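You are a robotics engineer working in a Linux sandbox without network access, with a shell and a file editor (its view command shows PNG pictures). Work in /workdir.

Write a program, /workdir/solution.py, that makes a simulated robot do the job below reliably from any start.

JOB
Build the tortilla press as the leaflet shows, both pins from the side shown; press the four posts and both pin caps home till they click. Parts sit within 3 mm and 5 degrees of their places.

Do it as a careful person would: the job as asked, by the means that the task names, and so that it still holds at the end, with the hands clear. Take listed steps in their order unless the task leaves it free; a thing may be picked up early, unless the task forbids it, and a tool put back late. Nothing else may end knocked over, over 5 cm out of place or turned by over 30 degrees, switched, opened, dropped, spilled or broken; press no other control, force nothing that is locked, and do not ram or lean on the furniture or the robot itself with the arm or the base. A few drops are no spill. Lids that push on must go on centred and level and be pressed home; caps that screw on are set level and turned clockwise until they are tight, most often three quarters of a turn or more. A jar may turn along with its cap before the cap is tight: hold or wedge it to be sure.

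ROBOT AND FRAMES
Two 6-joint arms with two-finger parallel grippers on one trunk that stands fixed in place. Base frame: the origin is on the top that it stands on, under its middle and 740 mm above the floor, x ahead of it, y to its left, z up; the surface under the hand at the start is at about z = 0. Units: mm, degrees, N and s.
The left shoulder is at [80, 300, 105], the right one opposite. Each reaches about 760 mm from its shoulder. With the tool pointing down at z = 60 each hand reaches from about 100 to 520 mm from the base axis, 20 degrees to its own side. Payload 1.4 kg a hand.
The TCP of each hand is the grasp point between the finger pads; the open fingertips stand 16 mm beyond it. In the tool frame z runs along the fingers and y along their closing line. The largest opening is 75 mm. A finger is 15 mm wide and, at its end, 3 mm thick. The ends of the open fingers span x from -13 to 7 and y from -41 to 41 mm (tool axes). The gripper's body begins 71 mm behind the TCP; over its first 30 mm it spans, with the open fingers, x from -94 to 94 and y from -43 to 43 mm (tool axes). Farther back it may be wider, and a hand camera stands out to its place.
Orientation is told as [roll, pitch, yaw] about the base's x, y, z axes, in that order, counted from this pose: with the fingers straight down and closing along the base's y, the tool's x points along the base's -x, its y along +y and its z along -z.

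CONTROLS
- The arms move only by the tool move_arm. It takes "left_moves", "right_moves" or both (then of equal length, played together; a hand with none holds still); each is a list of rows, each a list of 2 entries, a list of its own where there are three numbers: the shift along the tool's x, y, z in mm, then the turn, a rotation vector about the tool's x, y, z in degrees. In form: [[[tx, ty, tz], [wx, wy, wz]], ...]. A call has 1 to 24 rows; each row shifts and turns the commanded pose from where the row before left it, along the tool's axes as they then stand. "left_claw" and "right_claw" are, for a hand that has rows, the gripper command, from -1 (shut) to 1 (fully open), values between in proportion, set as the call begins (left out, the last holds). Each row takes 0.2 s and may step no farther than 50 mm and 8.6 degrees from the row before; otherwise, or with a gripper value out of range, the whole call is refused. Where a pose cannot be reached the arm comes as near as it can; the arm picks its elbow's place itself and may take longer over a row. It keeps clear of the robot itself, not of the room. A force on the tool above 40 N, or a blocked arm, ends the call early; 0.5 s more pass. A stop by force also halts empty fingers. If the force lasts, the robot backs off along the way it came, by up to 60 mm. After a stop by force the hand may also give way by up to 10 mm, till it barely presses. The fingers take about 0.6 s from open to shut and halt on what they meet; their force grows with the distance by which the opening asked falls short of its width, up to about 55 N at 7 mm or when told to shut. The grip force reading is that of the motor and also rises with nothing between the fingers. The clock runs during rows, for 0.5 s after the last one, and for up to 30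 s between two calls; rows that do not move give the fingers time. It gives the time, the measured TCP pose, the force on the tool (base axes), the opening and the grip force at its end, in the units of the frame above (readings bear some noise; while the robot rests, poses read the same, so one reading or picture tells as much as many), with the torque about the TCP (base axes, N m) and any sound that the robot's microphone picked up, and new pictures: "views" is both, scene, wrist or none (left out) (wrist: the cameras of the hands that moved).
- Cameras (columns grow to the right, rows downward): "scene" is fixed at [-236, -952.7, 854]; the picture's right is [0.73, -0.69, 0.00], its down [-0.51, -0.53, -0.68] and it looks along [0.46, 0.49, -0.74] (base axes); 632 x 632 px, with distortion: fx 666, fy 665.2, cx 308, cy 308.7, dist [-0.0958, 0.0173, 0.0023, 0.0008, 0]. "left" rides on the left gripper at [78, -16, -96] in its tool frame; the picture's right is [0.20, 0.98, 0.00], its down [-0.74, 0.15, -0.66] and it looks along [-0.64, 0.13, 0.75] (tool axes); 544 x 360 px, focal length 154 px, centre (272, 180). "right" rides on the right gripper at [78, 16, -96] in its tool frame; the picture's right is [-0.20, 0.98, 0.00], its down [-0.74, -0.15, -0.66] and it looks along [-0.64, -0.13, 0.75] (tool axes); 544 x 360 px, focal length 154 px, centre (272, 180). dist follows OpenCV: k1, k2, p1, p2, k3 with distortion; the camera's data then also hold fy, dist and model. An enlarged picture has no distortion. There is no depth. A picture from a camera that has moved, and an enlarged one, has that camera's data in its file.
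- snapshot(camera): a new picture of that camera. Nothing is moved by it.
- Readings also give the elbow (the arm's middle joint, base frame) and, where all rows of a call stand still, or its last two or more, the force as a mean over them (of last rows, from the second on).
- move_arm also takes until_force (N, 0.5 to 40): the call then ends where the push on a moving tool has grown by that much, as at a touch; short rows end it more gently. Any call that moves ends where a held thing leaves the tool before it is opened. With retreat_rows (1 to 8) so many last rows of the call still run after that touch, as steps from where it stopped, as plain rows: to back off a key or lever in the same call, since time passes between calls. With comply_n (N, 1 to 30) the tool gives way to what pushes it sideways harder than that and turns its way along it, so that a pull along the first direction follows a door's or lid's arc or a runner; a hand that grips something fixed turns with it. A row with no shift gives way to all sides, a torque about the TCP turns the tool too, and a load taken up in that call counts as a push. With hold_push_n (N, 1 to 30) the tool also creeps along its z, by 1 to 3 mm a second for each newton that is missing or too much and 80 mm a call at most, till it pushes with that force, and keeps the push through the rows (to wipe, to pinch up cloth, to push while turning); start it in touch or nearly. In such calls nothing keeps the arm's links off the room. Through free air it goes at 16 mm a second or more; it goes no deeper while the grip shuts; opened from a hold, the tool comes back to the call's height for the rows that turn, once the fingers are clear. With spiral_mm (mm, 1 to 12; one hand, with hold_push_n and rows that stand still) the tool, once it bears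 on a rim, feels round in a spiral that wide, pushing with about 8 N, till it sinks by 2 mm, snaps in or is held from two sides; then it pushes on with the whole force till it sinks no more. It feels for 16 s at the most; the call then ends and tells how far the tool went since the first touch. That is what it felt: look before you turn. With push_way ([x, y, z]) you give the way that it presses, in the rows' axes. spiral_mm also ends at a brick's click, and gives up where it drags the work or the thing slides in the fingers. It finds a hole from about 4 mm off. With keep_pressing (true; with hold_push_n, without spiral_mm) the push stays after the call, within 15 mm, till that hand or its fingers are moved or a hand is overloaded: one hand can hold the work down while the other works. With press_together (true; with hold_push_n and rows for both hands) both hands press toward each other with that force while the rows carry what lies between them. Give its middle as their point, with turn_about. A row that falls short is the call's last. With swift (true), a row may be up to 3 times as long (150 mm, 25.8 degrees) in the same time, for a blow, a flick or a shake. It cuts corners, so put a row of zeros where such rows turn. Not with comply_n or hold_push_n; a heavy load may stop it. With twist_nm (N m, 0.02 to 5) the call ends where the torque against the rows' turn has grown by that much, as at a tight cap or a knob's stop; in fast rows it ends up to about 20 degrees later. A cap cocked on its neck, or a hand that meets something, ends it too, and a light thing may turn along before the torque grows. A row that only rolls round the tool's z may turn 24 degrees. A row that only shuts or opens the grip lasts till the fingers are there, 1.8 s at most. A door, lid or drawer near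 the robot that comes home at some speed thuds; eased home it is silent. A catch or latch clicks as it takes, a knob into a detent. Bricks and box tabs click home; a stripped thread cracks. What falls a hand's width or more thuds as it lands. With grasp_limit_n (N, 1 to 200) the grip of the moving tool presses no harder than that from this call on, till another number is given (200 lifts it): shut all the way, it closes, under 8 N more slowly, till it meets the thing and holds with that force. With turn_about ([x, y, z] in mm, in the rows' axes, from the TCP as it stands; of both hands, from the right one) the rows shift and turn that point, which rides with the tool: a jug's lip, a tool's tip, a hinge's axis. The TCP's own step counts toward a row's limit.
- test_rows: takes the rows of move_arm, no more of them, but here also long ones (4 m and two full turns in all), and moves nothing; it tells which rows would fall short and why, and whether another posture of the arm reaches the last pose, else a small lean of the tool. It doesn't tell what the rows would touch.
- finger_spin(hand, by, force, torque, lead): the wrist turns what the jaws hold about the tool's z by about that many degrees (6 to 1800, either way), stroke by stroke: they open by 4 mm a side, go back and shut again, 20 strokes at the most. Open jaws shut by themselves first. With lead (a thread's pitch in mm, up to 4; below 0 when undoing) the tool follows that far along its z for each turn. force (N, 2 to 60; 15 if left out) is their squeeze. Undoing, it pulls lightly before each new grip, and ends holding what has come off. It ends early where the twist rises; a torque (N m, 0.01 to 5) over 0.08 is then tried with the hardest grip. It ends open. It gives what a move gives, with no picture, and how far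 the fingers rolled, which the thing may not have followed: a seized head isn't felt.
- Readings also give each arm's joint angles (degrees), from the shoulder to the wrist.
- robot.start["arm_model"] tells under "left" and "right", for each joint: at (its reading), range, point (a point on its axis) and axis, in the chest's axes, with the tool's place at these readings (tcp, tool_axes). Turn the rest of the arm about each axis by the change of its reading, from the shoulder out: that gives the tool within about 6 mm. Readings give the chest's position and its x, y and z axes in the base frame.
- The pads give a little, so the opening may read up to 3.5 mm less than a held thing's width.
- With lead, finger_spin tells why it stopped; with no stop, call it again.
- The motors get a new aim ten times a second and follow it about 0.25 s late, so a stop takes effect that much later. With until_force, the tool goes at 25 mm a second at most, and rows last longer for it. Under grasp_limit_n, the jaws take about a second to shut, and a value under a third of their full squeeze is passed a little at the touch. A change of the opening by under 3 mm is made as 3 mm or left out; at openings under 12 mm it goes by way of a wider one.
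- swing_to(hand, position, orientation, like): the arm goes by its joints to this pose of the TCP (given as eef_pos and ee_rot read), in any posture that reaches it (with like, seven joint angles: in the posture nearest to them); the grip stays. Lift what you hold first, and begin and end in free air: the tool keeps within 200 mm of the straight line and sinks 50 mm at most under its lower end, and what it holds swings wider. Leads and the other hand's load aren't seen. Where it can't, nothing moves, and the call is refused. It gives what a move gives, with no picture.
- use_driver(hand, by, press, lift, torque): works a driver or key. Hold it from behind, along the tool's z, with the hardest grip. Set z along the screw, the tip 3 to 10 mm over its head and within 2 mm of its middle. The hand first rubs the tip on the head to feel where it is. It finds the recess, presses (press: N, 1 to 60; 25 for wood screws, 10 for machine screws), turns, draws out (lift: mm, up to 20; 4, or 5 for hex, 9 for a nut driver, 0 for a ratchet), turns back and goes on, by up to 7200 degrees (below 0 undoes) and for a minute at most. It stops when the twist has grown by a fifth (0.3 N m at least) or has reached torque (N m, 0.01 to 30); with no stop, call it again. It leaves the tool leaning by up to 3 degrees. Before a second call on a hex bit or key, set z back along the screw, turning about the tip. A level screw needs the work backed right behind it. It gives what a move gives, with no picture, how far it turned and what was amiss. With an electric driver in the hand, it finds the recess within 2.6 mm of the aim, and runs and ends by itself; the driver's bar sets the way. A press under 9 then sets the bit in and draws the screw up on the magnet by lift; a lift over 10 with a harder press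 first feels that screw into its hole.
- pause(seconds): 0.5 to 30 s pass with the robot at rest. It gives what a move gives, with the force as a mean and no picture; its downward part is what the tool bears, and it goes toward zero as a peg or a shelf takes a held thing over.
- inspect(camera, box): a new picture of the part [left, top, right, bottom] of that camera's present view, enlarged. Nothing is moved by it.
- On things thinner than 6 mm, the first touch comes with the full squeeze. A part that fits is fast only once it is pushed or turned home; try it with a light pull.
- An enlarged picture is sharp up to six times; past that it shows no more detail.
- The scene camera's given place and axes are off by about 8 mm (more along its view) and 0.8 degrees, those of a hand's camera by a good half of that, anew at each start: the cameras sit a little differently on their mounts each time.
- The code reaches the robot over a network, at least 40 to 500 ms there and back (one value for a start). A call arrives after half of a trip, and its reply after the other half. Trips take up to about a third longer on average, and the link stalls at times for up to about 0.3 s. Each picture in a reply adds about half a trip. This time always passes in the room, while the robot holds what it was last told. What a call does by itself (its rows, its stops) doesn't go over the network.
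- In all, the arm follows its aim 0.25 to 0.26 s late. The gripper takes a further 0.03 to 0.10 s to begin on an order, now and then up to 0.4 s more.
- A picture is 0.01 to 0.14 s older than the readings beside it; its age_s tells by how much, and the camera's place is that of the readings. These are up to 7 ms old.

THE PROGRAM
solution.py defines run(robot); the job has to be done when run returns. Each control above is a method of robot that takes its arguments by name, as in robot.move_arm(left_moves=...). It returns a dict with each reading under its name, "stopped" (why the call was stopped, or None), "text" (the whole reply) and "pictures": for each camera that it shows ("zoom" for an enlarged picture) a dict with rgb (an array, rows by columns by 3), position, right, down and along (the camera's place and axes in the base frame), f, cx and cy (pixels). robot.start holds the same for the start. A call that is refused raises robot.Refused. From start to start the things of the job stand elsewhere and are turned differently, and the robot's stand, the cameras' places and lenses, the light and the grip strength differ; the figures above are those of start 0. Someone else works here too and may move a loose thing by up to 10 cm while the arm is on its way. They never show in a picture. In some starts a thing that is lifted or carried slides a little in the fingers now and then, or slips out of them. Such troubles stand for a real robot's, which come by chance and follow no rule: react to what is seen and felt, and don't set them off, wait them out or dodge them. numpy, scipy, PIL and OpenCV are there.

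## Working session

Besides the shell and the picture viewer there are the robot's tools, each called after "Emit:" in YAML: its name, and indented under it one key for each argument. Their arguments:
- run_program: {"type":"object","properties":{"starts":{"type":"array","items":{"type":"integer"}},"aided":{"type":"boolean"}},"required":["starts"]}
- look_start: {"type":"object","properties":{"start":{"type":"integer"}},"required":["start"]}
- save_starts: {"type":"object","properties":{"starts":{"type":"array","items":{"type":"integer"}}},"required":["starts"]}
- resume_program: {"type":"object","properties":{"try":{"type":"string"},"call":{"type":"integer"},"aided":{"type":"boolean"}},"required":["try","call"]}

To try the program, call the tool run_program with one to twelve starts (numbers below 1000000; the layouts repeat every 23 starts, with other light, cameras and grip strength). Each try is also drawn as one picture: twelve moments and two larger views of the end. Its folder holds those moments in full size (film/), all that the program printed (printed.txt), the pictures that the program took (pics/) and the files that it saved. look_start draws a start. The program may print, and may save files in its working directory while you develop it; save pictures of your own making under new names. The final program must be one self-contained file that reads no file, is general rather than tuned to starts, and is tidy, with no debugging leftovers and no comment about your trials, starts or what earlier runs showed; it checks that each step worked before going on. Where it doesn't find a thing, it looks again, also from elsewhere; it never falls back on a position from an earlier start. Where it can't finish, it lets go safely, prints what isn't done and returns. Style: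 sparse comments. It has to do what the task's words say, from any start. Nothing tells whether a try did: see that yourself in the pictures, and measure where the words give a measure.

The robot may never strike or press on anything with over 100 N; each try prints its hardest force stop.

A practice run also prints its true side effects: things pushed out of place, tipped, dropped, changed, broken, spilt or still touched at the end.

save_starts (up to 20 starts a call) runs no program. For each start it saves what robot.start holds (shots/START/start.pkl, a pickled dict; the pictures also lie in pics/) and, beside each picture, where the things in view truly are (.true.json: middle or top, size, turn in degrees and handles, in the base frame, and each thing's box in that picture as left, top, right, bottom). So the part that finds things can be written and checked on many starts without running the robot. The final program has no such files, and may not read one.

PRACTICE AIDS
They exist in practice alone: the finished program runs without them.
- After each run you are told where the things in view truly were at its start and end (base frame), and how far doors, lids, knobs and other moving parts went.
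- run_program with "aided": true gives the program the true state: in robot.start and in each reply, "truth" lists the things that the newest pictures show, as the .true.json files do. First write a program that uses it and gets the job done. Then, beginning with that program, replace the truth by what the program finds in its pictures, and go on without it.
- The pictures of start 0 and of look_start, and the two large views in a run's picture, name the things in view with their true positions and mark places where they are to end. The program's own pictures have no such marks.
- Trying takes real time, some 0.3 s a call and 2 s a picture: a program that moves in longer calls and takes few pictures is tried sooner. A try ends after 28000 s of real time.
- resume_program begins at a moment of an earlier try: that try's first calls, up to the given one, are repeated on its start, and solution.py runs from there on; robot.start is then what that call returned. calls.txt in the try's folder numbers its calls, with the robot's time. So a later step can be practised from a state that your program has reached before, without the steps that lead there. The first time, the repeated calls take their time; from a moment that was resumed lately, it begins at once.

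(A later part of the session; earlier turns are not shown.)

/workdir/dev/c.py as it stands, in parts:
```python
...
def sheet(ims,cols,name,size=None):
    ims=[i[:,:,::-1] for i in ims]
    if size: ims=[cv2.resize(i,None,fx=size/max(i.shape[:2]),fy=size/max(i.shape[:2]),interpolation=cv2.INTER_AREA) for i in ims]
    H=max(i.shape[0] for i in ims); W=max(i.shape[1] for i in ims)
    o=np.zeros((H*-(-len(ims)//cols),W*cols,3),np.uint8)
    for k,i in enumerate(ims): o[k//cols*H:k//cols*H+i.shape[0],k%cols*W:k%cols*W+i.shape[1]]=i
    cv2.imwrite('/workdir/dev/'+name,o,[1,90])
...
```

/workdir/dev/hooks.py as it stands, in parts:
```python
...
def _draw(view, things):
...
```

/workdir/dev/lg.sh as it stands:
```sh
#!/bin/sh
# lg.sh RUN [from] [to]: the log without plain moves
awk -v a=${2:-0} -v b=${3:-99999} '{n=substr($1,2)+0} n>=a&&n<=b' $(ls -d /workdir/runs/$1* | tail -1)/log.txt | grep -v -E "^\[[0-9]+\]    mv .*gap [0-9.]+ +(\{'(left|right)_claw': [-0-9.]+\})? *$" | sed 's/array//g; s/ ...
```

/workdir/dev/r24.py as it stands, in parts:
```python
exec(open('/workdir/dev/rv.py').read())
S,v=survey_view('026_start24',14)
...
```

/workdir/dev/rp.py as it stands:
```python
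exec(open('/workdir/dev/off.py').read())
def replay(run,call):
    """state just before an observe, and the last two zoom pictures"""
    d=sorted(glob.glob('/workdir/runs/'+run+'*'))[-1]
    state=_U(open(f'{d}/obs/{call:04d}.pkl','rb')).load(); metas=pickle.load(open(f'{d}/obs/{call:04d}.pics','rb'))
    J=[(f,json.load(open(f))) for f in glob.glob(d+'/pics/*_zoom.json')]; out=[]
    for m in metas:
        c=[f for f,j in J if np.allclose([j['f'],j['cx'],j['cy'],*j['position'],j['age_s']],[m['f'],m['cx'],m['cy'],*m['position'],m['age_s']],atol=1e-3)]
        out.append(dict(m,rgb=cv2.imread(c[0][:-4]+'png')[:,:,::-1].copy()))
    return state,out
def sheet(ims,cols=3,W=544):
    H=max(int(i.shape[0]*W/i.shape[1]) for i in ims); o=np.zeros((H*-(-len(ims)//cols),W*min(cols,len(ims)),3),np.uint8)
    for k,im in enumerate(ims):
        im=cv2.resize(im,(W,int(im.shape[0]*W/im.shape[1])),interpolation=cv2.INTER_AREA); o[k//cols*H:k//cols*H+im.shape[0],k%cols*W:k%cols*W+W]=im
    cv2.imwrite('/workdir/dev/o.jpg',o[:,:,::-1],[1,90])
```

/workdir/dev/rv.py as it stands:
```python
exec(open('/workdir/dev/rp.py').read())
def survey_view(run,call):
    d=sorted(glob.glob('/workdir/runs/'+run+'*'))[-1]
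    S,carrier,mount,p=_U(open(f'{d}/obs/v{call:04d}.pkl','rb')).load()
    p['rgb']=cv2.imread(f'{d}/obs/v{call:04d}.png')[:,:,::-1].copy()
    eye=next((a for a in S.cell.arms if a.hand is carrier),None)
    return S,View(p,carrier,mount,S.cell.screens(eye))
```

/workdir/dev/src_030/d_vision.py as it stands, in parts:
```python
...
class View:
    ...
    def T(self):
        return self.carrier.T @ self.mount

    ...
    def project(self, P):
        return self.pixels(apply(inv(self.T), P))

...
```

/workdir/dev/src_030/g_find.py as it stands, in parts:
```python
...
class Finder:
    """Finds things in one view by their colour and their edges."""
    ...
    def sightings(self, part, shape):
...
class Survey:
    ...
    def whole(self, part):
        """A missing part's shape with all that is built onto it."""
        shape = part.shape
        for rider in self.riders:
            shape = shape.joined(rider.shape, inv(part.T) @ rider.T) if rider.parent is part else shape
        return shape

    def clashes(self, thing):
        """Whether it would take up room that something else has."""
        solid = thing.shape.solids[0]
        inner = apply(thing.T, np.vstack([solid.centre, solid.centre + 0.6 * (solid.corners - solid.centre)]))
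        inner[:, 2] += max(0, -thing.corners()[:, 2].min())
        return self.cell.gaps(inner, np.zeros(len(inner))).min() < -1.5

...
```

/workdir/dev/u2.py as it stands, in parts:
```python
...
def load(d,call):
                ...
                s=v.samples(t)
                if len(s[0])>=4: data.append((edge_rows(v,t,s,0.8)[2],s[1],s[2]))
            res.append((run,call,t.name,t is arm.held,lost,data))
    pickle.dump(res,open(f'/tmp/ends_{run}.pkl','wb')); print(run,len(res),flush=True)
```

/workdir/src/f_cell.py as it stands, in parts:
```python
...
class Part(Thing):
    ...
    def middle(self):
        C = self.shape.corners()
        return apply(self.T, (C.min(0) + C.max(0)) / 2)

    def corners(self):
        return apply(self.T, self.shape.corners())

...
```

```bash
cd /workdir && cat > dev/u3.py <<'EOF'
import pickle,glob,numpy as np
np.set_printoptions(precision=2,suppress=True,linewidth=200)
R=[r for f in sorted(glob.glob('/tmp/ends_*.pkl')) for r in pickle.load(open(f,'rb'))]
def stats(data,c=6):
    if not data: return 0,0,0,0
    tr,D,W=[np.concatenate(x) for x in zip(*data)]
    share=tr@W/W.sum()
    w=W[:,None]*(1-D**2)
    s=(tr@w+c*share)/(w.sum(0)+c)
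    k=s.argmin()
    return share,s[k],k,w.sum(0)[k]
import collections
G=collections.defaultdict(list)
for run,call,name,held,lost,data in R:
    if lost: continue
    bad=name=='lever' and run[-3:] in('120','124')
    G[name,held,bad].append((*stats(data),run[-3:],call))
for k,v in sorted(G.items()):
    a=np.array([x[:2] for x in v])
    print(k,len(v),'share',np.percentile(a[:,0],[0,5,25,50,100]),'ends',np.percentile(a[:,1],[0,5,25,50,100]))
    print('     ',[(f'{x[0]:.2f} {x[1]:.2f} {"xyz"[x[2]]} {x[3]:.0f} {x[4]}:{x[5]}') for x in sorted(v,key=lambda x:x[1]*(-1 if k[2] else 1))[:5]])
EOF
python3 dev/u3.py
```

```text
('base', False, False) 1029 share [0.68 0.81 0.87 0.9  0.98] ends [0.53 0.76 0.83 0.87 0.98]
      ['0.78 0.53 x 53 115:469', '0.68 0.57 x 147 137:583', '0.76 0.61 x 97 130:616', '0.76 0.64 x 153 124:462', '0.79 0.66 x 104 115:467']
('board', False, False) 68 share [0.85 0.89 0.95 0.96 0.98] ends [0.76 0.82 0.93 0.95 0.98]
      ['0.85 0.76 y 89 136:371', '0.89 0.80 y 53 118:459', '0.86 0.80 y 90 136:368', '0.88 0.81 y 104 120:515', '0.89 0.84 y 87 129:389']
('cap', False, False) 63 share [0.72 0.74 0.79 0.84 0.95] ends [0.67 0.71 0.77 0.81 0.94]
      ['0.72 0.67 y 36 116:546', '0.72 0.70 x 37 115:780', '0.74 0.70 x 38 115:785', '0.73 0.71 y 68 115:482', '0.75 0.71 y 62 136:658']
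('cap', True, False) 102 share [0.61 0.7  0.76 0.81 0.94] ends [0.48 0.59 0.68 0.73 0.84]
      ['0.61 0.48 x 19 130:641', '0.81 0.54 y 8 115:756', '0.84 0.57 y 5 116:386', '0.80 0.57 y 7 136:649', '0.67 0.58 x 19 130:644']
('crate', False, False) 21 share [0.85 0.87 0.93 0.94 0.99] ends [0.8  0.81 0.89 0.92 0.98]
      ['0.85 0.80 y 63 121:330', '0.87 0.81 x 51 121:457', '0.94 0.87 x 73 120:112', '0.90 0.87 y 58 121:281', '0.93 0.88 x 74 118:572']
('lever', False, False) 38 share [0.85 0.87 0.89 0.92 0.97] ends [0.66 0.67 0.74 0.8  0.97]
      ['0.93 0.66 x 17 132:457', '0.92 0.67 x 11 127:633', '0.90 0.67 x 17 136:525', '0.87 0.69 x 17 137:496', '0.86 0.69 x 38 116:499']
('lever', False, True) 10 share [0.61 0.62 0.66 0.69 0.79] ends [0.19 0.2  0.23 0.34 0.63]
      ['0.79 0.63 x 11 120:779', '0.73 0.59 x 16 124:527', '0.66 0.54 x 12 120:623', '0.70 0.42 x 16 124:524', '0.66 0.37 x 11 120:626']
('lever', True, False) 55 share [0.82 0.84 0.86 0.89 0.93] ends [0.64 0.72 0.75 0.8  0.89]
      ['0.84 0.64 x 28 116:488', '0.84 0.65 x 27 116:492', '0.84 0.71 x 49 121:953', '0.86 0.72 x 44 136:563', '0.86 0.72 x 50 136:568']
('lever', True, True) 14 share [0.41 0.47 0.51 0.55 0.67] ends [0.08 0.08 0.1  0.11 0.3 ]
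      ['0.59 0.30 x 46 124:552', '0.58 0.21 x 30 120:653', '0.56 0.18 x 65 120:645', '0.50 0.14 x 39 124:562', '0.67 0.13 x 37 124:549']
('lid', False, False) 87 share [0.78 0.81 0.87 0.89 0.97] ends [0.56 0.65 0.76 0.8  0.95]
      ['0.81 0.56 x 100 137:317', '0.83 0.57 x 78 121:313', '0.86 0.59 x 60 118:674', '0.84 0.60 x 77 121:440', '0.86 0.64 x 75 130:307']
('lid', True, False) 81 share [0.74 0.79 0.82 0.85 0.89] ends [0.61 0.65 0.72 0.75 0.86]
      ['0.80 0.61 x 190 115:385', '0.81 0.64 x 93 137:365', '0.79 0.64 x 139 129:367', '0.82 0.65 x 125 136:350', '0.82 0.65 x 159 136:344']
('pin', False, False) 40 share [0.65 0.66 0.72 0.79 0.86] ends [0.6  0.62 0.68 0.75 0.85]
      ['0.65 0.60 x 70 136:390', '0.66 0.62 x 72 136:596', '0.65 0.62 x 64 129:664', '0.69 0.64 y 30 127:394', '0.78 0.64 y 22 121:962']
('pin', True, False) 200 share [0.64 0.68 0.75 0.8  0.93] ends [0.61 0.66 0.71 0.77 0.91]
      ['0.67 0.61 x 16 116:537', '0.67 0.61 x 45 127:356', '0.71 0.62 x 13 124:443', '0.69 0.62 x 9 136:630', '0.68 0.63 x 24 115:432']
('rack', False, False) 29 share [0.83 0.85 0.93 0.96 0.97] ends [0.8  0.81 0.89 0.94 0.97]
      ['0.83 0.80 y 194 118:713', '0.86 0.81 y 185 118:737', '0.84 0.82 y 205 118:393', '0.85 0.83 y 217 120:56', '0.93 0.85 x 142 118:330']
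('short post', False, False) 76 share [0.8  0.84 0.9  0.92 0.97] ends [0.7  0.82 0.86 0.9  0.97]
      ['0.80 0.70 x 160 129:175', '0.81 0.73 x 152 129:172', '0.84 0.80 x 149 124:215', '0.83 0.82 x 196 118:142', '0.86 0.82 x 136 115:117']
('short post', True, False) 138 share [0.67 0.77 0.86 0.88 0.96] ends [0.64 0.74 0.83 0.86 0.95]
      ['0.67 0.64 z 33 124:242', '0.68 0.68 x 58 118:84', '0.77 0.68 z 23 136:144', '0.77 0.71 z 22 136:146', '0.83 0.72 z 28 136:91']
('tall post', False, False) 74 share [0.54 0.92 0.93 0.95 0.98] ends [0.49 0.84 0.9  0.92 0.97]
      ['0.54 0.49 x 163 137:265', '0.77 0.63 z 46 136:217', '0.85 0.81 x 65 120:431', '0.93 0.84 z 67 127:202', '0.93 0.84 z 68 127:138']
('tall post', True, False) 151 share [0.57 0.83 0.89 0.92 0.98] ends [0.51 0.78 0.84 0.89 0.98]
      ['0.57 0.51 z 40 137:274', '0.63 0.54 z 47 137:276', '0.83 0.72 z 33 127:250', '0.83 0.76 x 51 121:169', '0.81 0.78 x 28 121:725']
```

```bash
cd /workdir && sed -i 's/data.append((edge_rows(v,t,s,0.8)\[2\],s\[1\],s\[2\]))/data.append((edge_rows(v,t,s,0.8)[2],s[1],s[2],s[0]))/; s/res.append((run,call,t.name,t is arm.held,lost,data))/res.append((run,call,t.name,t is arm.held,lost,data,t.shape.corners()))/' dev/u2.py && (python3 dev/u2.py 039_start124 039_start115 039_start118 039_start127 039_start130 039_start136 > /tmp/u2a.txt 2>&1 &  python3 dev/u2.py 039_start120 039_start116 039_start121 039_start129 039_start132 039_start137 > /tmp/u2b.txt 2>&1; wait) ; cat > dev/u3.py <<'EOF'
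import pickle,glob,numpy as np
np.set_printoptions(precision=2,suppress=True,linewidth=200)
R=[r for f in sorted(glob.glob('/tmp/ends_*.pkl')) for r in pickle.load(open(f,'rb'))]
def stats(data,C,c=6):
    if not data: return 0,0,0,0
    tr,D,W,P=[np.concatenate(x) for x in zip(*data)]
    share=tr@W/W.sum()
    k=np.ptp(C,axis=0).argmax()
    u=(P[:,k]-C[:,k].min())/np.ptp(C[:,k])
    w=W[:,None]*np.column_stack([1-D[:,k]**2,u<0.2,u>0.8])
    s=(tr@w+c*share)/(w.sum(0)+c)
    k=s.argmin()
    return share,s[k],k,w.sum(0)[k]
import collections
G=collections.defaultdict(list)
for run,call,name,held,lost,data,C in R:
    if lost: continue
    bad=name=='lever' and run[-3:] in('120','124')
    G[name,held,bad].append((*stats(data,C),run[-3:],call))
for k,v in sorted(G.items()):
    a=np.array([x[:2] for x in v])
    print(k,len(v),'share',np.percentile(a[:,0],[0,5,25,50,100]),'ends',np.percentile(a[:,1],[0,5,25,50,100]))
    print('     ',[(f'{x[0]:.2f} {x[1]:.2f} {"xLH"[x[2]]} {x[3]:.0f} {x[4]}:{x[5]}') for x in sorted(v,key=lambda x:x[1]*(-1 if k[2] else 1))[:5]])
EOF
python3 dev/u3.py
```

```text
('base', False, False) 1029 share [0.68 0.81 0.87 0.9  0.98] ends [0.38 0.72 0.81 0.86 0.98]
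      ['0.76 0.38 H 17 130:616', '0.93 0.40 H 8 129:272', '0.85 0.44 H 11 130:579', '0.92 0.46 H 21 118:556', '0.94 0.47 H 9 129:277']
('board', False, False) 68 share [0.85 0.89 0.95 0.96 0.98] ends [0.78 0.86 0.92 0.95 0.98]
      ['0.85 0.78 H 57 136:371', '0.88 0.83 H 64 120:515', '0.86 0.85 L 77 136:368', '0.89 0.86 L 66 118:459', '0.92 0.86 H 57 120:663']
('cap', False, False) 63 share [0.72 0.74 0.79 0.84 0.95] ends [0.58 0.69 0.71 0.76 0.92]
      ['0.72 0.58 H 27 116:546', '0.78 0.63 H 26 116:375', '0.75 0.64 H 48 136:658', '0.72 0.69 H 46 115:780', '0.80 0.69 H 25 115:746']
('cap', True, False) 102 share [0.61 0.7  0.76 0.81 0.94] ends [0.54 0.61 0.68 0.73 0.84]
      ['0.81 0.54 x 8 115:756', '0.84 0.57 x 5 116:386', '0.80 0.57 x 7 136:649', '0.73 0.60 L 5 124:661', '0.61 0.61 H 34 130:641']
('crate', False, False) 21 share [0.85 0.87 0.93 0.94 0.99] ends [0.8  0.81 0.89 0.92 0.99]
      ['0.85 0.80 H 38 121:330', '0.87 0.81 x 51 121:457', '0.94 0.87 x 73 120:112', '0.93 0.88 x 74 118:572', '0.93 0.88 H 68 121:289']
('lever', False, False) 38 share [0.85 0.87 0.89 0.92 0.97] ends [0.66 0.67 0.73 0.78 0.96]
      ['0.93 0.66 x 17 132:457', '0.92 0.67 x 11 127:633', '0.90 0.67 x 17 136:525', '0.85 0.67 H 99 121:957', '0.87 0.69 x 17 137:496']
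('lever', False, True) 10 share [0.61 0.62 0.66 0.69 0.79] ends [0.1  0.11 0.15 0.2  0.4 ]
      ['0.79 0.40 L 20 120:779', '0.73 0.36 L 33 124:527', '0.70 0.34 L 30 124:524', '0.71 0.31 x 69 120:776', '0.70 0.21 L 42 120:657']
('lever', True, False) 55 share [0.82 0.84 0.86 0.89 0.93] ends [0.64 0.66 0.74 0.78 0.89]
      ['0.84 0.64 x 28 116:488', '0.86 0.65 L 4 136:563', '0.84 0.65 x 27 116:492', '0.91 0.66 H 10 132:474', '0.86 0.71 H 88 121:945']
('lever', True, True) 14 share [0.41 0.47 0.51 0.55 0.67] ends [0.07 0.08 0.09 0.1  0.3 ]
      ['0.59 0.30 x 46 124:552', '0.56 0.18 x 65 120:645', '0.50 0.14 x 39 124:562', '0.58 0.14 L 76 120:653', '0.67 0.13 x 37 124:549']
('lid', False, False) 87 share [0.78 0.81 0.87 0.89 0.97] ends [0.25 0.57 0.74 0.8  0.94]
      ['0.78 0.25 L 61 118:426', '0.83 0.40 H 17 121:313', '0.84 0.49 H 15 121:440', '0.86 0.55 H 44 130:307', '0.81 0.56 x 100 137:317']
('lid', True, False) 81 share [0.74 0.79 0.82 0.85 0.89] ends [0.61 0.65 0.71 0.75 0.86]
      ['0.80 0.61 x 190 115:385', '0.81 0.64 x 93 137:365', '0.79 0.64 x 139 129:367', '0.74 0.65 L 288 115:382', '0.82 0.65 x 125 136:350']
('pin', False, False) 40 share [0.65 0.66 0.72 0.79 0.86] ends [0.37 0.42 0.67 0.74 0.86]
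      ['0.66 0.37 H 10 136:596', '0.72 0.40 H 9 136:599', '0.65 0.42 H 8 136:390', '0.65 0.51 H 6 129:664', '0.73 0.53 H 12 129:389']
('pin', True, False) 200 share [0.64 0.68 0.75 0.8  0.93] ends [0.5  0.65 0.72 0.77 0.91]
      ['0.67 0.50 H 3 120:691', '0.69 0.53 H 43 121:829', '0.67 0.56 H 10 130:419', '0.67 0.58 H 25 121:984', '0.67 0.59 L 43 127:696']
('rack', False, False) 29 share [0.83 0.85 0.93 0.96 0.97] ends [0.71 0.74 0.89 0.92 0.96]
      ['0.85 0.71 H 104 120:56', '0.83 0.73 L 100 118:713', '0.84 0.77 L 130 118:393', '0.86 0.79 L 105 118:737', '0.90 0.85 L 106 118:610']
('short post', False, False) 76 share [0.8  0.84 0.9  0.92 0.97] ends [0.76 0.79 0.83 0.86 0.96]
      ['0.83 0.76 L 65 118:142', '0.89 0.77 L 15 137:188', '0.87 0.78 L 101 115:202', '0.91 0.79 L 25 124:157', '0.86 0.79 L 25 115:117']
('short post', True, False) 138 share [0.67 0.77 0.86 0.88 0.96] ends [0.6  0.68 0.8  0.85 0.96]
      ['0.67 0.60 H 14 124:242', '0.81 0.62 L 27 118:153', '0.75 0.63 H 18 130:117', '0.68 0.65 H 15 118:84', '0.81 0.65 H 17 120:158']
('tall post', False, False) 74 share [0.54 0.92 0.93 0.95 0.98] ends [0.54 0.84 0.89 0.91 0.97]
      ['0.54 0.54 L 62 137:265', '0.77 0.63 x 46 136:217', '0.93 0.83 L 63 127:199', '0.93 0.84 L 66 127:138', '0.93 0.84 L 65 127:202']
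('tall post', True, False) 151 share [0.57 0.83 0.89 0.92 0.98] ends [0.46 0.76 0.84 0.89 0.98]
      ['0.63 0.46 H 39 137:276', '0.57 0.47 H 35 137:274', '0.84 0.67 H 29 130:234', '0.83 0.70 L 20 127:250', '0.84 0.71 H 31 132:262']
```

```bash
cd /workdir && python3 - <<'EOF'
import cv2,glob,numpy as np
L=[('137',265),('137',268),('137',274),('137',276),('136',217),('118',426),('121',313),('130',616),('136',596)]
ims=[]
for r,c in L:
    f=glob.glob(f'runs/039_start{r}/obs/o{c:04d}_0.jpg')
    im=cv2.imread(f[0]) if f else np.zeros((360,544,3),np.uint8)
    cv2.putText(im,f'{r}:{c}',(3,14),0,.5,(0,255,255),1); ims.append(im)
cv2.imwrite('dev/o.jpg',np.vstack([np.hstack(ims[i:i+3]) for i in (0,3,6)]))
EOF
sh dev/lg.sh 039_start137 255 300 200; echo; sh dev/lg.sh 039_start118 225 340 200 | grep -v "test"
```

```text
[255] mv l 2 t 366.4 [229.6, 54.8, 93.5] F [1.8, -3.1, 9.6] gap 31.3 ['heard: snap']
[255] press 6 (([ 0.1, -0.6, -0.5, -0.1, 0.1, -0.4]), ([ 1.8, -3.1, 9.6]))
[258] checkpoint fit_post
[260] plan tall post 22.1 1.3s | r w32/45 tilt 23>-67 to [297. -31. 72.] | r w32/45 tilt -7>-7 to [230. 2. 94.]
[265] obs r ['0.53 0.54 0.54 tall post', '0.52 0.54 0.54 tall post', '0.49 0.54 0.54 tall post'] tall post: [-3.7 -0.5 -0.5 -0.3 0.2 -0.4]
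[274] obs r ['1.41 0.57 0.57 tall post', '1.40 0.63 0.63 tall post', '1.36 0.75 0.75 tall post'] base: [-0.3 0.5 0.9 0.4 0. -0.2] tall post: [ 0.3 4. -1.3 2.4 -0.4 -0. ]
[276] obs r ['1.43 0.52 0.52 tall post', '1.46 0.63 0.63 tall post', '1.40 0.63 0.63 tall post'] base: [-1.7 1.5 0.5 0.1 -0.1 0.1] tall post: [ 0.7 4.7 -0.1 2. -0.3 0.4]
[279] plan tall post 8.8 0.0s | r w32/45 tilt -7>-7 to [230. 2. 94.]
[282] obs r ['1.47 0.60 0.60 tall post', '1.59 0.90 0.90 base'] base: [1.9 1.2 0.7 0.5 0.1 0.1] tall post: [-0.4 -6.7 0.2 -0.1 -0.5 14.8]
[282] plan tall post 8.7 0.0s | r w32/45 tilt -8>-7 to [230. 2. 94.]
[285] obs r ['1.85 0.91 0.91 base'] base: [0.1 0.5 0.4 0.2 0. 0.1] tall post: [ 0.4 -0.3 0.3 -0. -0.2 0.3]
[293] obs r ['1.86 0.92 0.92 tall post'] base: [-2.5 4.4 1.2 0.6 0.4 0.2] tall post: [ 1.2 -1.3 0.9 0.1 -1.1 0.3]
[297] obs r ['1.85 0.92 0.92 tall post'] base: [ 1.8 -0.7 0.3 0. -0. -0.3] tall post: [-0. -0.1 -0.1 0. 0. -0.1]
[299] obs r ['1.87 0.94 0.94 tall post'] base: [-0.3 -0.2 -0.1 0.1 0.1 -0.1] tall post: [ 0.5 2.2 -0.1 1.7 -0.4 0.2]

[228] obs r ['1.77 0.86 0.86 base'] base: [-1.4 0.9 1.9 0.5 0.4 -0. ] tall post: [-0.3 0.3 1.6 0.1 0.4 -0.2]
[230] obs r ['1.82 0.88 0.88 base'] base: [-0.5 0.9 0.5 0.1 0.2 -0. ] tall post: [-0.1 0.2 -0. 0.2 0.1 -0.1]
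[233] plan tall post 7.7 0.0s | l w32/45 tilt -7>-7 to [244. 110. 94.]
[239] obs l ['1.85 0.90 0.90 base'] base: [ 2.1 1. -0.4 -0. -0.2 0.2] tall post: [ 1.2 -2.7 -0.5 -0.2 0.1 0.3]
[247] obs l ['1.91 0.95 0.95 tall post'] base: [-0.6 -2.1 0.7 -0.4 0.3 -0.1] tall post: [ 1.4 -0.6 -0.9 0.4 -0.9 0.1]
[249] obs l ['1.86 0.91 0.91 tall post'] base: [-0.7 0.8 -0.7 0. 0.1 0.1] tall post: [-0.1 -0. 0.2 -0. 0.1 -0.3]
[251] obs l ['1.92 0.96 0.96 tall post'] base: [-0.1 -0.2 -0. -0.1 0.1 -0. ] tall post: [ 0. 0. -0.1 0.1 0. 0.2]
[253] press 2 (([-0.7, -0.2, 0.5, 0.1, 0.1, -0.4]), ([-1.9, 1.5, 1.1]))
[254] press 6 (([-0.4, -0.7, 0.9, 0.1, 0. , -0.4]), ([-1.4, 0.8, 7. ]))
[255] press 10 (([-0.4, -1.1, 1.5, 0.2, 0. , -0.4]), ([-1.6, 1.2, 9.3]))
[256] mv l 2 t 362.8 [237.5, 90.0, 95.8] F [1.0, -0.5, 12.8] gap 31.3 ['heard: snap']
[256] press 14 (([-0.3, -0.6, 2.2, 0.3, 0. , -0.5]), ([ 1. , -0.5, 12.8]))
[259] checkpoint fit_post
[265] plan tall post 20.8 3.1s | r w32/45 tilt 22>-67 to [320. 125. 103.] | l w32/45 tilt 0>-0 to [242. 61. 94.]
[270] obs r ['0.91 0.93 0.93 tall post'] tall post: [-5.2 -0.2 1.7 0.5 1.1 -1.6]
[279] mv r 22 t 389.2 [204.3, -68.0, 154.3] F [-0.3, -0.7, -0.2] gap 0.0 stopped in row 5 (right hand): the held thing left the tool; the commanded pose is now the measured one ['stopped in row 5 (rig
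[279] TROUBLE the right hand was stopped on its way ['attempt:2314', 'g:2515', 'fit_post:1980', 'fetch:1969', 'put_down:1899', 'travel:1137']
[291] sight tall post 0.69 0.83 0 [196. -15. 16.]
[291] sight tall post 0.65 0.83 0 [196. -15. 16.]
[291] examined (1797, 1798) 5s []
[295] survey ['tall post'] [196. -15. 16.] left
[296] obs l ['0.93 0.94 0.94 base'] base: [ 0.1 -1. -0.2 0.1 0.3 -0.1]
[300] examined (683, 1056) 1s []
[306] survey ['tall post'] [170. -40. 129.] left
[307] obs l ['0.93 0.93 0.93 base'] base: [ 1. 0.5 0.4 0. -0. 0.4]
[309] examined (488, 544) 1s []
[314] survey ['tall post'] [ 180. -860. 0.] right
[316] examined (491, 544) 0s []
[321] survey ['tall post'] [260. 780. 0.] left
[322] obs l ['0.97 0.98 0.98 crate'] crate: [-11.1 -0.9 -4. 0. 1.3 1.2]
[324] examined (557, 544) 1s []
[329] survey ['tall post'] [ 500. -480. 0.] right
[330] obs r ['0.93 0.93 0.93 rack'] rack: [-3.8 -3.9 -3.7 -0.5 0.8 -0.1]
[332] examined (467, 545) 1s []
[334] survey ['tall post'] [100. 420. 0.] None
[337] survey ['tall post'] [540. 100. 0.] left
[338] obs l ['0.97 0.97 0.97 base'] base: [-0.9 0.6 -2.1 0.2 0.2 0.1]
[340] examined (552, 544) 1s []
```

View /workdir/dev/o.jpg

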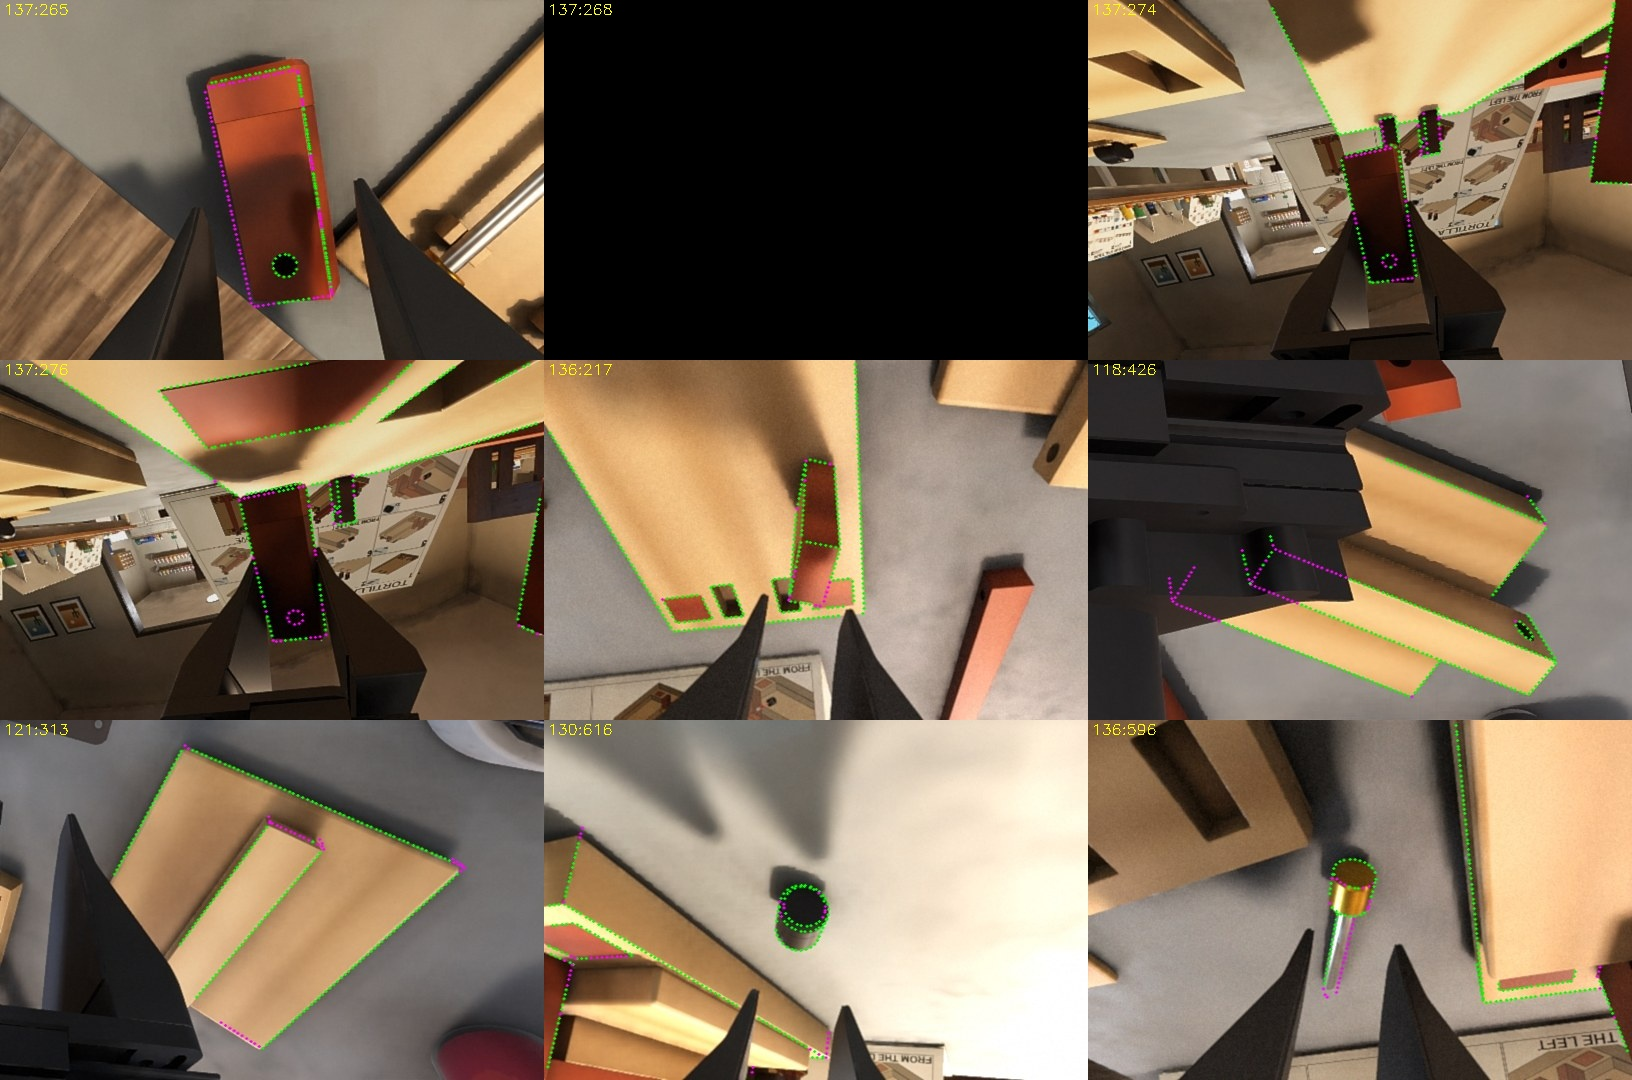

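```bash
cd /workdir && sh dev/lg.sh 039_start118 340 900 150 | grep -E "survey|sight|TROUB|gone" | head -70; python3 - <<'EOF'
import cv2,glob,numpy as np
d='/workdir/runs/039_start118/obs/'
print([f[-8:-4] for f in sorted(glob.glob(d+'v*.png'))])
ims=[cv2.imread(d+f'v{c:04d}.png') for c in (291,300,309)]
a=ims[0]; print(a.shape)
o=np.zeros((900,1700,3),np.uint8)
o[:900,:900]=cv2.resize(a,(900,900),interpolation=cv2.INTER_AREA)
b=cv2.resize(ims[1],None,fx=.7,fy=.7,interpolation=cv2.INTER_AREA); o[:b.shape[0],900:900+b.shape[1]]=b
c=cv2.resize(ims[2],None,fx=.85,fy=.85); o[480:480+c.shape[0],900:900+c.shape[1]]=c
cv2.imwrite('/workdir/dev/o.jpg',o)
EOF
```

```text
[345] survey ['tall post'] [ 440. -680. 0.] right
[352] survey ['tall post'] [ 60. -300. 0.] left
[360] survey ['tall post'] [ 560. -100. 0.] right
[368] survey ['tall post'] [ 80. -540. 0.] right
[376] survey ['tall post'] [ 80. 560. 0.] left
[384] survey ['tall post'] [600. 220. 0.] left
[392] survey ['tall post'] [ 60. 280. 0.] right
[406] sight tall post 0.67 0.85 0 [196. -15. 16.]
[409] survey ['tall post'] [196. -15. 16.] right
[417] survey ['tall post'] [170. -40. 129.] left
[425] survey ['tall post'] [ 320. -240. 0.] left
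[428] sight tall post 0.74 0.37 1 [189. -9. 7.]
[433] survey ['tall post'] [189. -9. 7.] left
[436] sight tall post 0.66 1.00 0 [223. 17. 70.]
[442] survey ['tall post'] [223. 17. 70.] left
[451] survey ['tall post'] [ 180. -820. 0.] right
[458] survey ['tall post'] [ 460. -560. 0.] right
[466] survey ['tall post'] [260. 780. 0.] left
[471] survey ['tall post'] [100. 420. 0.] None
[474] survey ['tall post'] [ 80. -280. 0.] left
[482] survey ['tall post'] [560. 120. 0.] left
[490] survey ['tall post'] [560. -80. 0.] right
[498] survey ['tall post'] [ 80. 560. 0.] left
[506] survey ['tall post'] [ 80. -500. 0.] right
[511] TROUBLE the tall post cannot be found ['attempt:2314', 'g:2515', 'fit_post:1978', 'find:1787']
[520] sight lid 0.94 1.00 1 [274. 316. 21.]
[520] sight crate 0.97 0.52 1 [353. 680. 20.]
[520] sight lever 1.05 1.00 1 [454. 363. 25.]
[520] sight jar 0.79 0.49 1 [212. 506. 40.]
[520] sight jar 0.77 1.00 1 [323. 507. 40.]
[520] sight jar 0.36 0.49 1 [ 679. -391. 40.]
[523] survey ['tall post', 'board', 'pin', 'pin', 'cap', 'cap', 'jar', 'rack'] [212. 506. 40.] left
[526] sight board 0.82 0.43 1 [753. 465. 10.]
[526] sight board 0.82 0.43 1 [753. 465. 10.]
[526] sight board 0.82 0.43 1 [753. 465. 10.]
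[526] sight board 0.82 0.43 1 [753. 465. 10.]
[526] sight tall post 0.89 0.29 0 [724. 388. 42.]
[526] sight tall post 0.77 0.24 0 [730. 387. 16.]
[526] sight jar 0.39 0.20 1 [721. 480. 41.]
[526] sight jar 0.36 0.20 1 [750. 470. 41.]
[531] survey ['tall post', 'board', 'pin', 'pin', 'cap', 'cap', 'jar', 'rack'] [724. 388. 42.] left
[534] sight tall post 0.80 0.41 0 [749. 809. 42.]
[534] sight tall post 0.76 0.44 0 [738. 778. 42.]
[539] survey ['tall post', 'board', 'pin', 'pin', 'cap', 'cap', 'jar', 'rack'] [258. -89. 10.] left
[542] sight board 1.00 0.37 1 [ 368. -244. 10.]
[542] sight board 0.96 0.36 1 [ 373. -245. 10.]
[542] sight board 0.96 0.36 1 [ 373. -245. 10.]
[542] sight board 0.74 0.38 1 [ 341. -262. 10.]
[542] sight board 0.74 0.38 1 [ 341. -262. 10.]
[542] sight rack 0.90 1.00 1 [259. -87. 9.]
[542] sight rack 0.72 1.00 1 [259. -87. 9.]
[542] sight board 1.00 0.37 1 [ 368. -244. 10.]
[542] sight board 0.96 0.36 1 [ 373. -245. 10.]
[542] sight board 0.96 0.36 1 [ 373. -245. 10.]
[542] sight board 0.74 0.38 1 [ 341. -262. 10.]
[542] sight board 0.74 0.38 1 [ 341. -262. 10.]
[542] sight rack 0.90 1.00 1 [259. -87. 9.]
[547] survey ['tall post', 'board', 'pin', 'pin', 'cap', 'cap', 'jar'] [ 368. -244. 10.] right
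[550] sight board 1.01 1.00 1 [ 373. -246. 8.]
[550] sight pin 1.00 1.00 1 [ 373. -249. 23.]
[550] sight pin 0.85 1.00 1 [ 320. -239. 23.]
[550] sight cap 1.12 1.00 1 [ 421. -280. 18.]
[550] sight cap 0.94 0.85 1 [ 432. -221. 17.]
[555] survey ['tall post', 'jar'] [324. 509. 41.] left
[558] sight tall post 0.67 0.52 0 [718. 550. 16.]
[563] survey ['tall post', 'jar'] [260. 740. 0.] left
[566] sight jar 0.82 0.34 1 [207. 506. 38.]
[571] survey ['tall post', 'jar'] [207. 506. 38.] left
[574] sight tall post 0.84 0.22 0 [742. 386. 42.]
[574] sight tall post 0.67 0.64 0 [734. 409. 9.]
['0019', '0025', '0033', '0041', '0291', '0300', '0309', '0316', '0324', '0332', '0340', '0347', '0355', '0363', '0371', '0379', '0387', '0395', '0406', '0412', '0420', '0428', '0436', '0445', '0453', '0461', '0469', '0477', '0485', '0493', '0501', '0509', '0520', '0526', '0534', '0542', '0550', '0558', '0566', '0574', '0581', '0588', '0596', '0604', '0612', '0620', '0631', '0637', '0645', '0652', '0660', '0668', '0676', '0684', '0692', '0700', '0707', '0715', '0723', '0731', '0739']
(1797, 1798, 3)
```

View /workdir/dev/o.jpg

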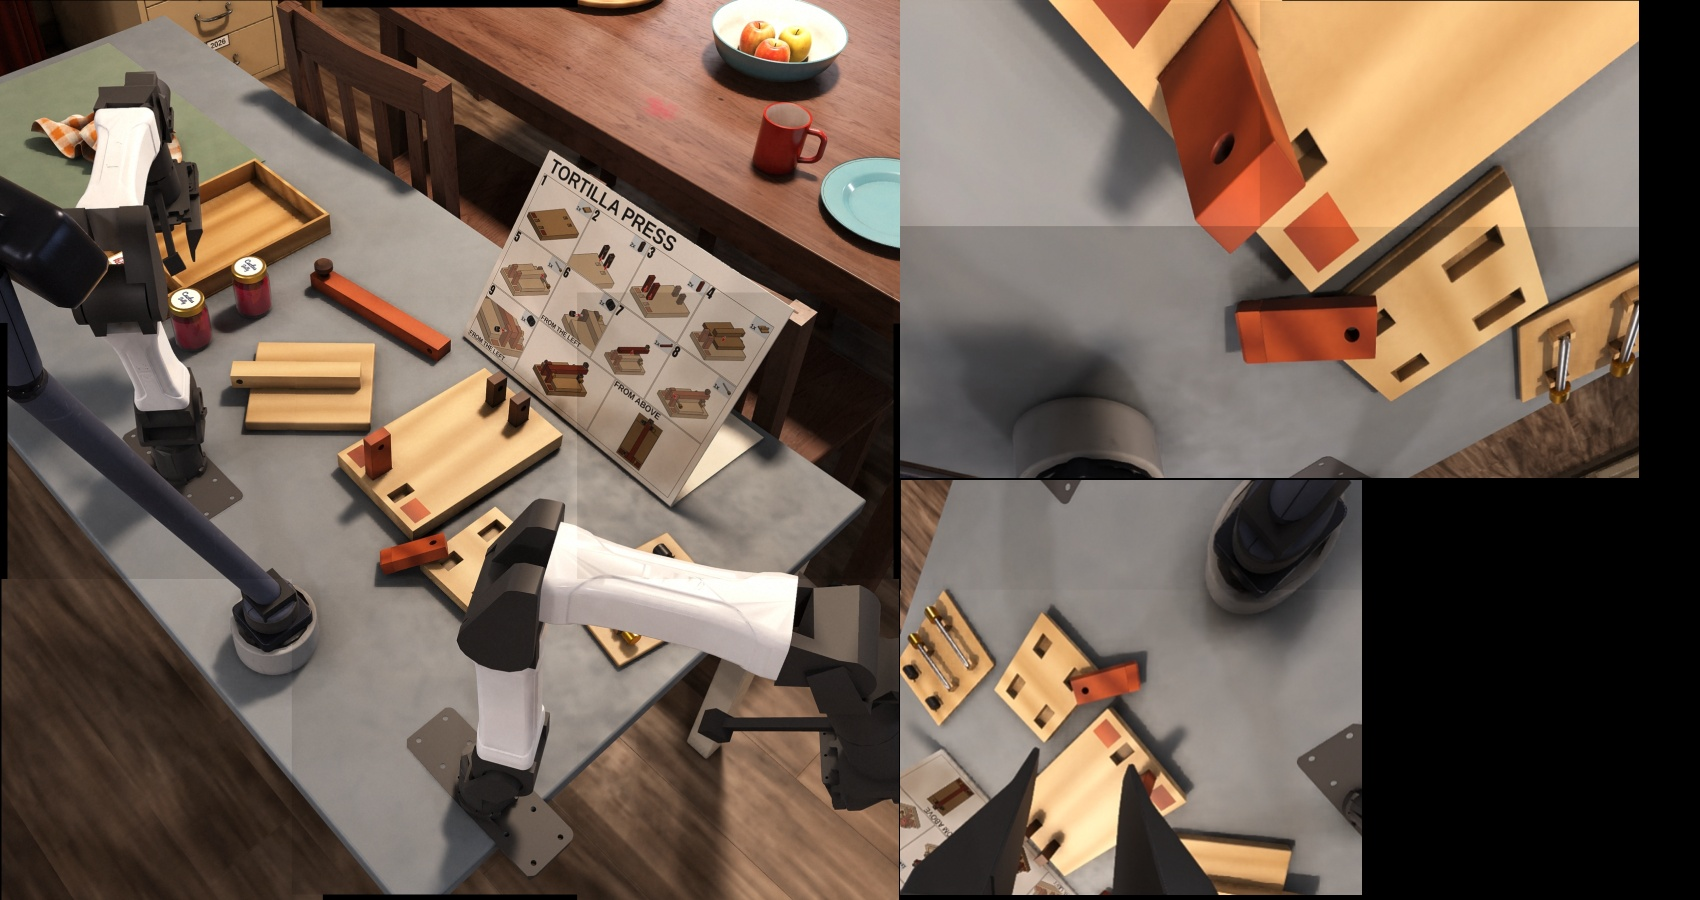

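```bash
cd /workdir && cat > dev/u4.py <<'EOF'
exec(open('/workdir/dev/rv.py').read())
import sys
run,name=sys.argv[1],sys.argv[2].replace('_',' '); ims=[]
for call in map(int,sys.argv[3:]):
    S,v=survey_view(run,call); F=Finder(S.cell,v); part=[t for t in S.missing if t.name==name][-1]
    t=time.time(); out=F.sightings(part,S.whole(part)); print(call,'%.1fs'%(time.time()-t))
    for s in out[:5]: print('   ','%.2f %.2f %d %d'%s[:4],s.thing.middle().round(),'low %.0f'%s.thing.corners()[:,2].min(),'up',s.thing.T[2,:3].round(2),'clash',S.clashes(s.thing))
    if out:
        im=_draw(v,[out[0].thing]); c=v.project(out[0].thing.middle()).astype(int); r=int(90*v.f/np.linalg.norm(out[0].thing.middle()-v.T[:3,3]))
        ims.append(cv2.resize(cv2.getRectSubPix(im,(2*r,2*r),tuple(map(float,c))),(400,400)))
if ims: sheet(ims,4,400)
EOF
python3 dev/u4.py 039_start118 tall_post 291 300 309 412 420 428 436 445
```

```text
291 2.7s
    0.69 0.83 0 1 [196. -15.  16.] low -0 up [-1.  0.  0.] clash False
    0.65 0.83 0 0 [196. -15.  16.] low -1 up [-1.    0.02  0.01] clash False
    0.55 1.00 0 1 [ 724. -293.   42.] low 0 up [-0.    0.01  1.  ] clash False
    0.53 1.00 0 0 [ 721. -294.   42.] low -1 up [-0.09 -0.01  1.  ] clash False
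    0.41 0.78 0 0 [178. -40.  25.] low 11 up [-0.27  0.96  0.06] clash True
300 1.1s
    0.63 0.86 0 0 [189. -29.  19.] low -3 up [-0.96 -0.27  0.1 ] clash True
    0.50 0.72 0 1 [188. -31.   8.] low -0 up [-0.    1.    0.01] clash True
    0.47 0.87 0 1 [191. -26.  18.] low 2 up [-1.    0.   -0.01] clash True
    0.23 0.51 1 1 [239.  53.  39.] low 31 up [-0.  1.  0.] clash False
    0.20 0.83 1 1 [ 300. -296.   24.] low 7 up [-1. -0. -0.] clash False
309 1.0s
    0.89 0.78 0 1 [200. -22.   7.] low -1 up [-0.  1.  0.] clash True
    0.56 1.00 0 1 [205. -16.  42.] low -0 up [ 0. -0.  1.] clash False
    0.53 1.00 0 0 [205. -16.  42.] low -0 up [ 0.01 -0.01  1.  ] clash False
    0.44 1.00 0 1 [171.  -4.  41.] low -1 up [-0.  0.  1.] clash False
    0.43 1.00 0 0 [172.  -4.  40.] low -3 up [-0.04 -0.01 -1.  ] clash False
412 0.9s
    0.65 0.78 0 1 [195. -20.  14.] low -2 up [ 1.  0. -0.] clash False
    0.47 0.80 0 0 [196. -14.  15.] low -3 up [ 0.96 -0.28 -0.01] clash False
    0.32 1.00 1 1 [191. -45.  37.] low 21 up [-1. -0.  0.] clash False
    0.30 0.47 1 1 [238. 147.  43.] low 27 up [-1. -0.  0.] clash False
    0.27 0.81 1 1 [234. -36.  36.] low 20 up [-1. -0. -0.] clash False
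420 1.0s
    0.86 0.73 0 1 [200. -22.   7.] low -1 up [0. 1. 0.] clash True
    0.56 1.00 0 1 [205. -16.  42.] low -0 up [ 0. -0.  1.] clash False
    0.55 1.00 0 0 [205. -16.  42.] low -0 up [ 0.01 -0.    1.  ] clash False
    0.49 1.00 0 0 [170.  -3.  41.] low -2 up [ 0.03 -0.03 -1.  ] clash False
    0.46 1.00 0 1 [172.  -3.  41.] low -1 up [ 0. -0. -1.] clash False
428 0.8s
    0.74 0.37 1 1 [189.  -9.   7.] low -1 up [0. 1. 0.] clash False
    0.62 0.57 0 1 [ 352. -391.   16.] low -1 up [ 1.    0.01 -0.  ] clash False
    0.48 0.56 0 1 [ 441. -399.   16.] low 0 up [ 1.  0. -0.] clash False
    0.45 0.59 0 1 [ 460. -381.    7.] low -1 up [ 0.  1. -0.] clash False
    0.38 0.42 1 1 [206. -17.  42.] low 0 up [-0. -0. -1.] clash False
436 1.0s
    0.87 0.71 0 1 [197. -20.   7.] low -1 up [0. 1. 0.] clash True
    0.66 1.00 0 0 [223.  17.  70.] low 28 up [-0.04 -0.    1.  ] clash False
    0.64 1.00 0 1 [223.  16.  70.] low 28 up [-0.01 -0.    1.  ] clash False
    0.34 1.00 1 1 [214. -21.  42.] low -1 up [-0. -0. -1.] clash False
    0.25 1.00 1 1 [174.  -7.  43.] low 1 up [ 0.  0. -1.] clash False
445 0.9s
    0.70 0.89 0 1 [193. -25.  19.] low 3 up [ 1.   -0.01  0.  ] clash True
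    0.67 0.91 0 0 [193. -25.  19.] low 1 up [ 1.   -0.08  0.04] clash True
    0.37 0.88 1 1 [248. 141.  69.] low 26 up [ 0.  0. -1.] clash False
    0.26 0.49 1 1 [247. 126.  34.] low 26 up [-0.  1.  0.] clash True
    0.21 1.00 1 1 [173.   5.  42.] low 0 up [ 0. -0. -1.] clash False
```

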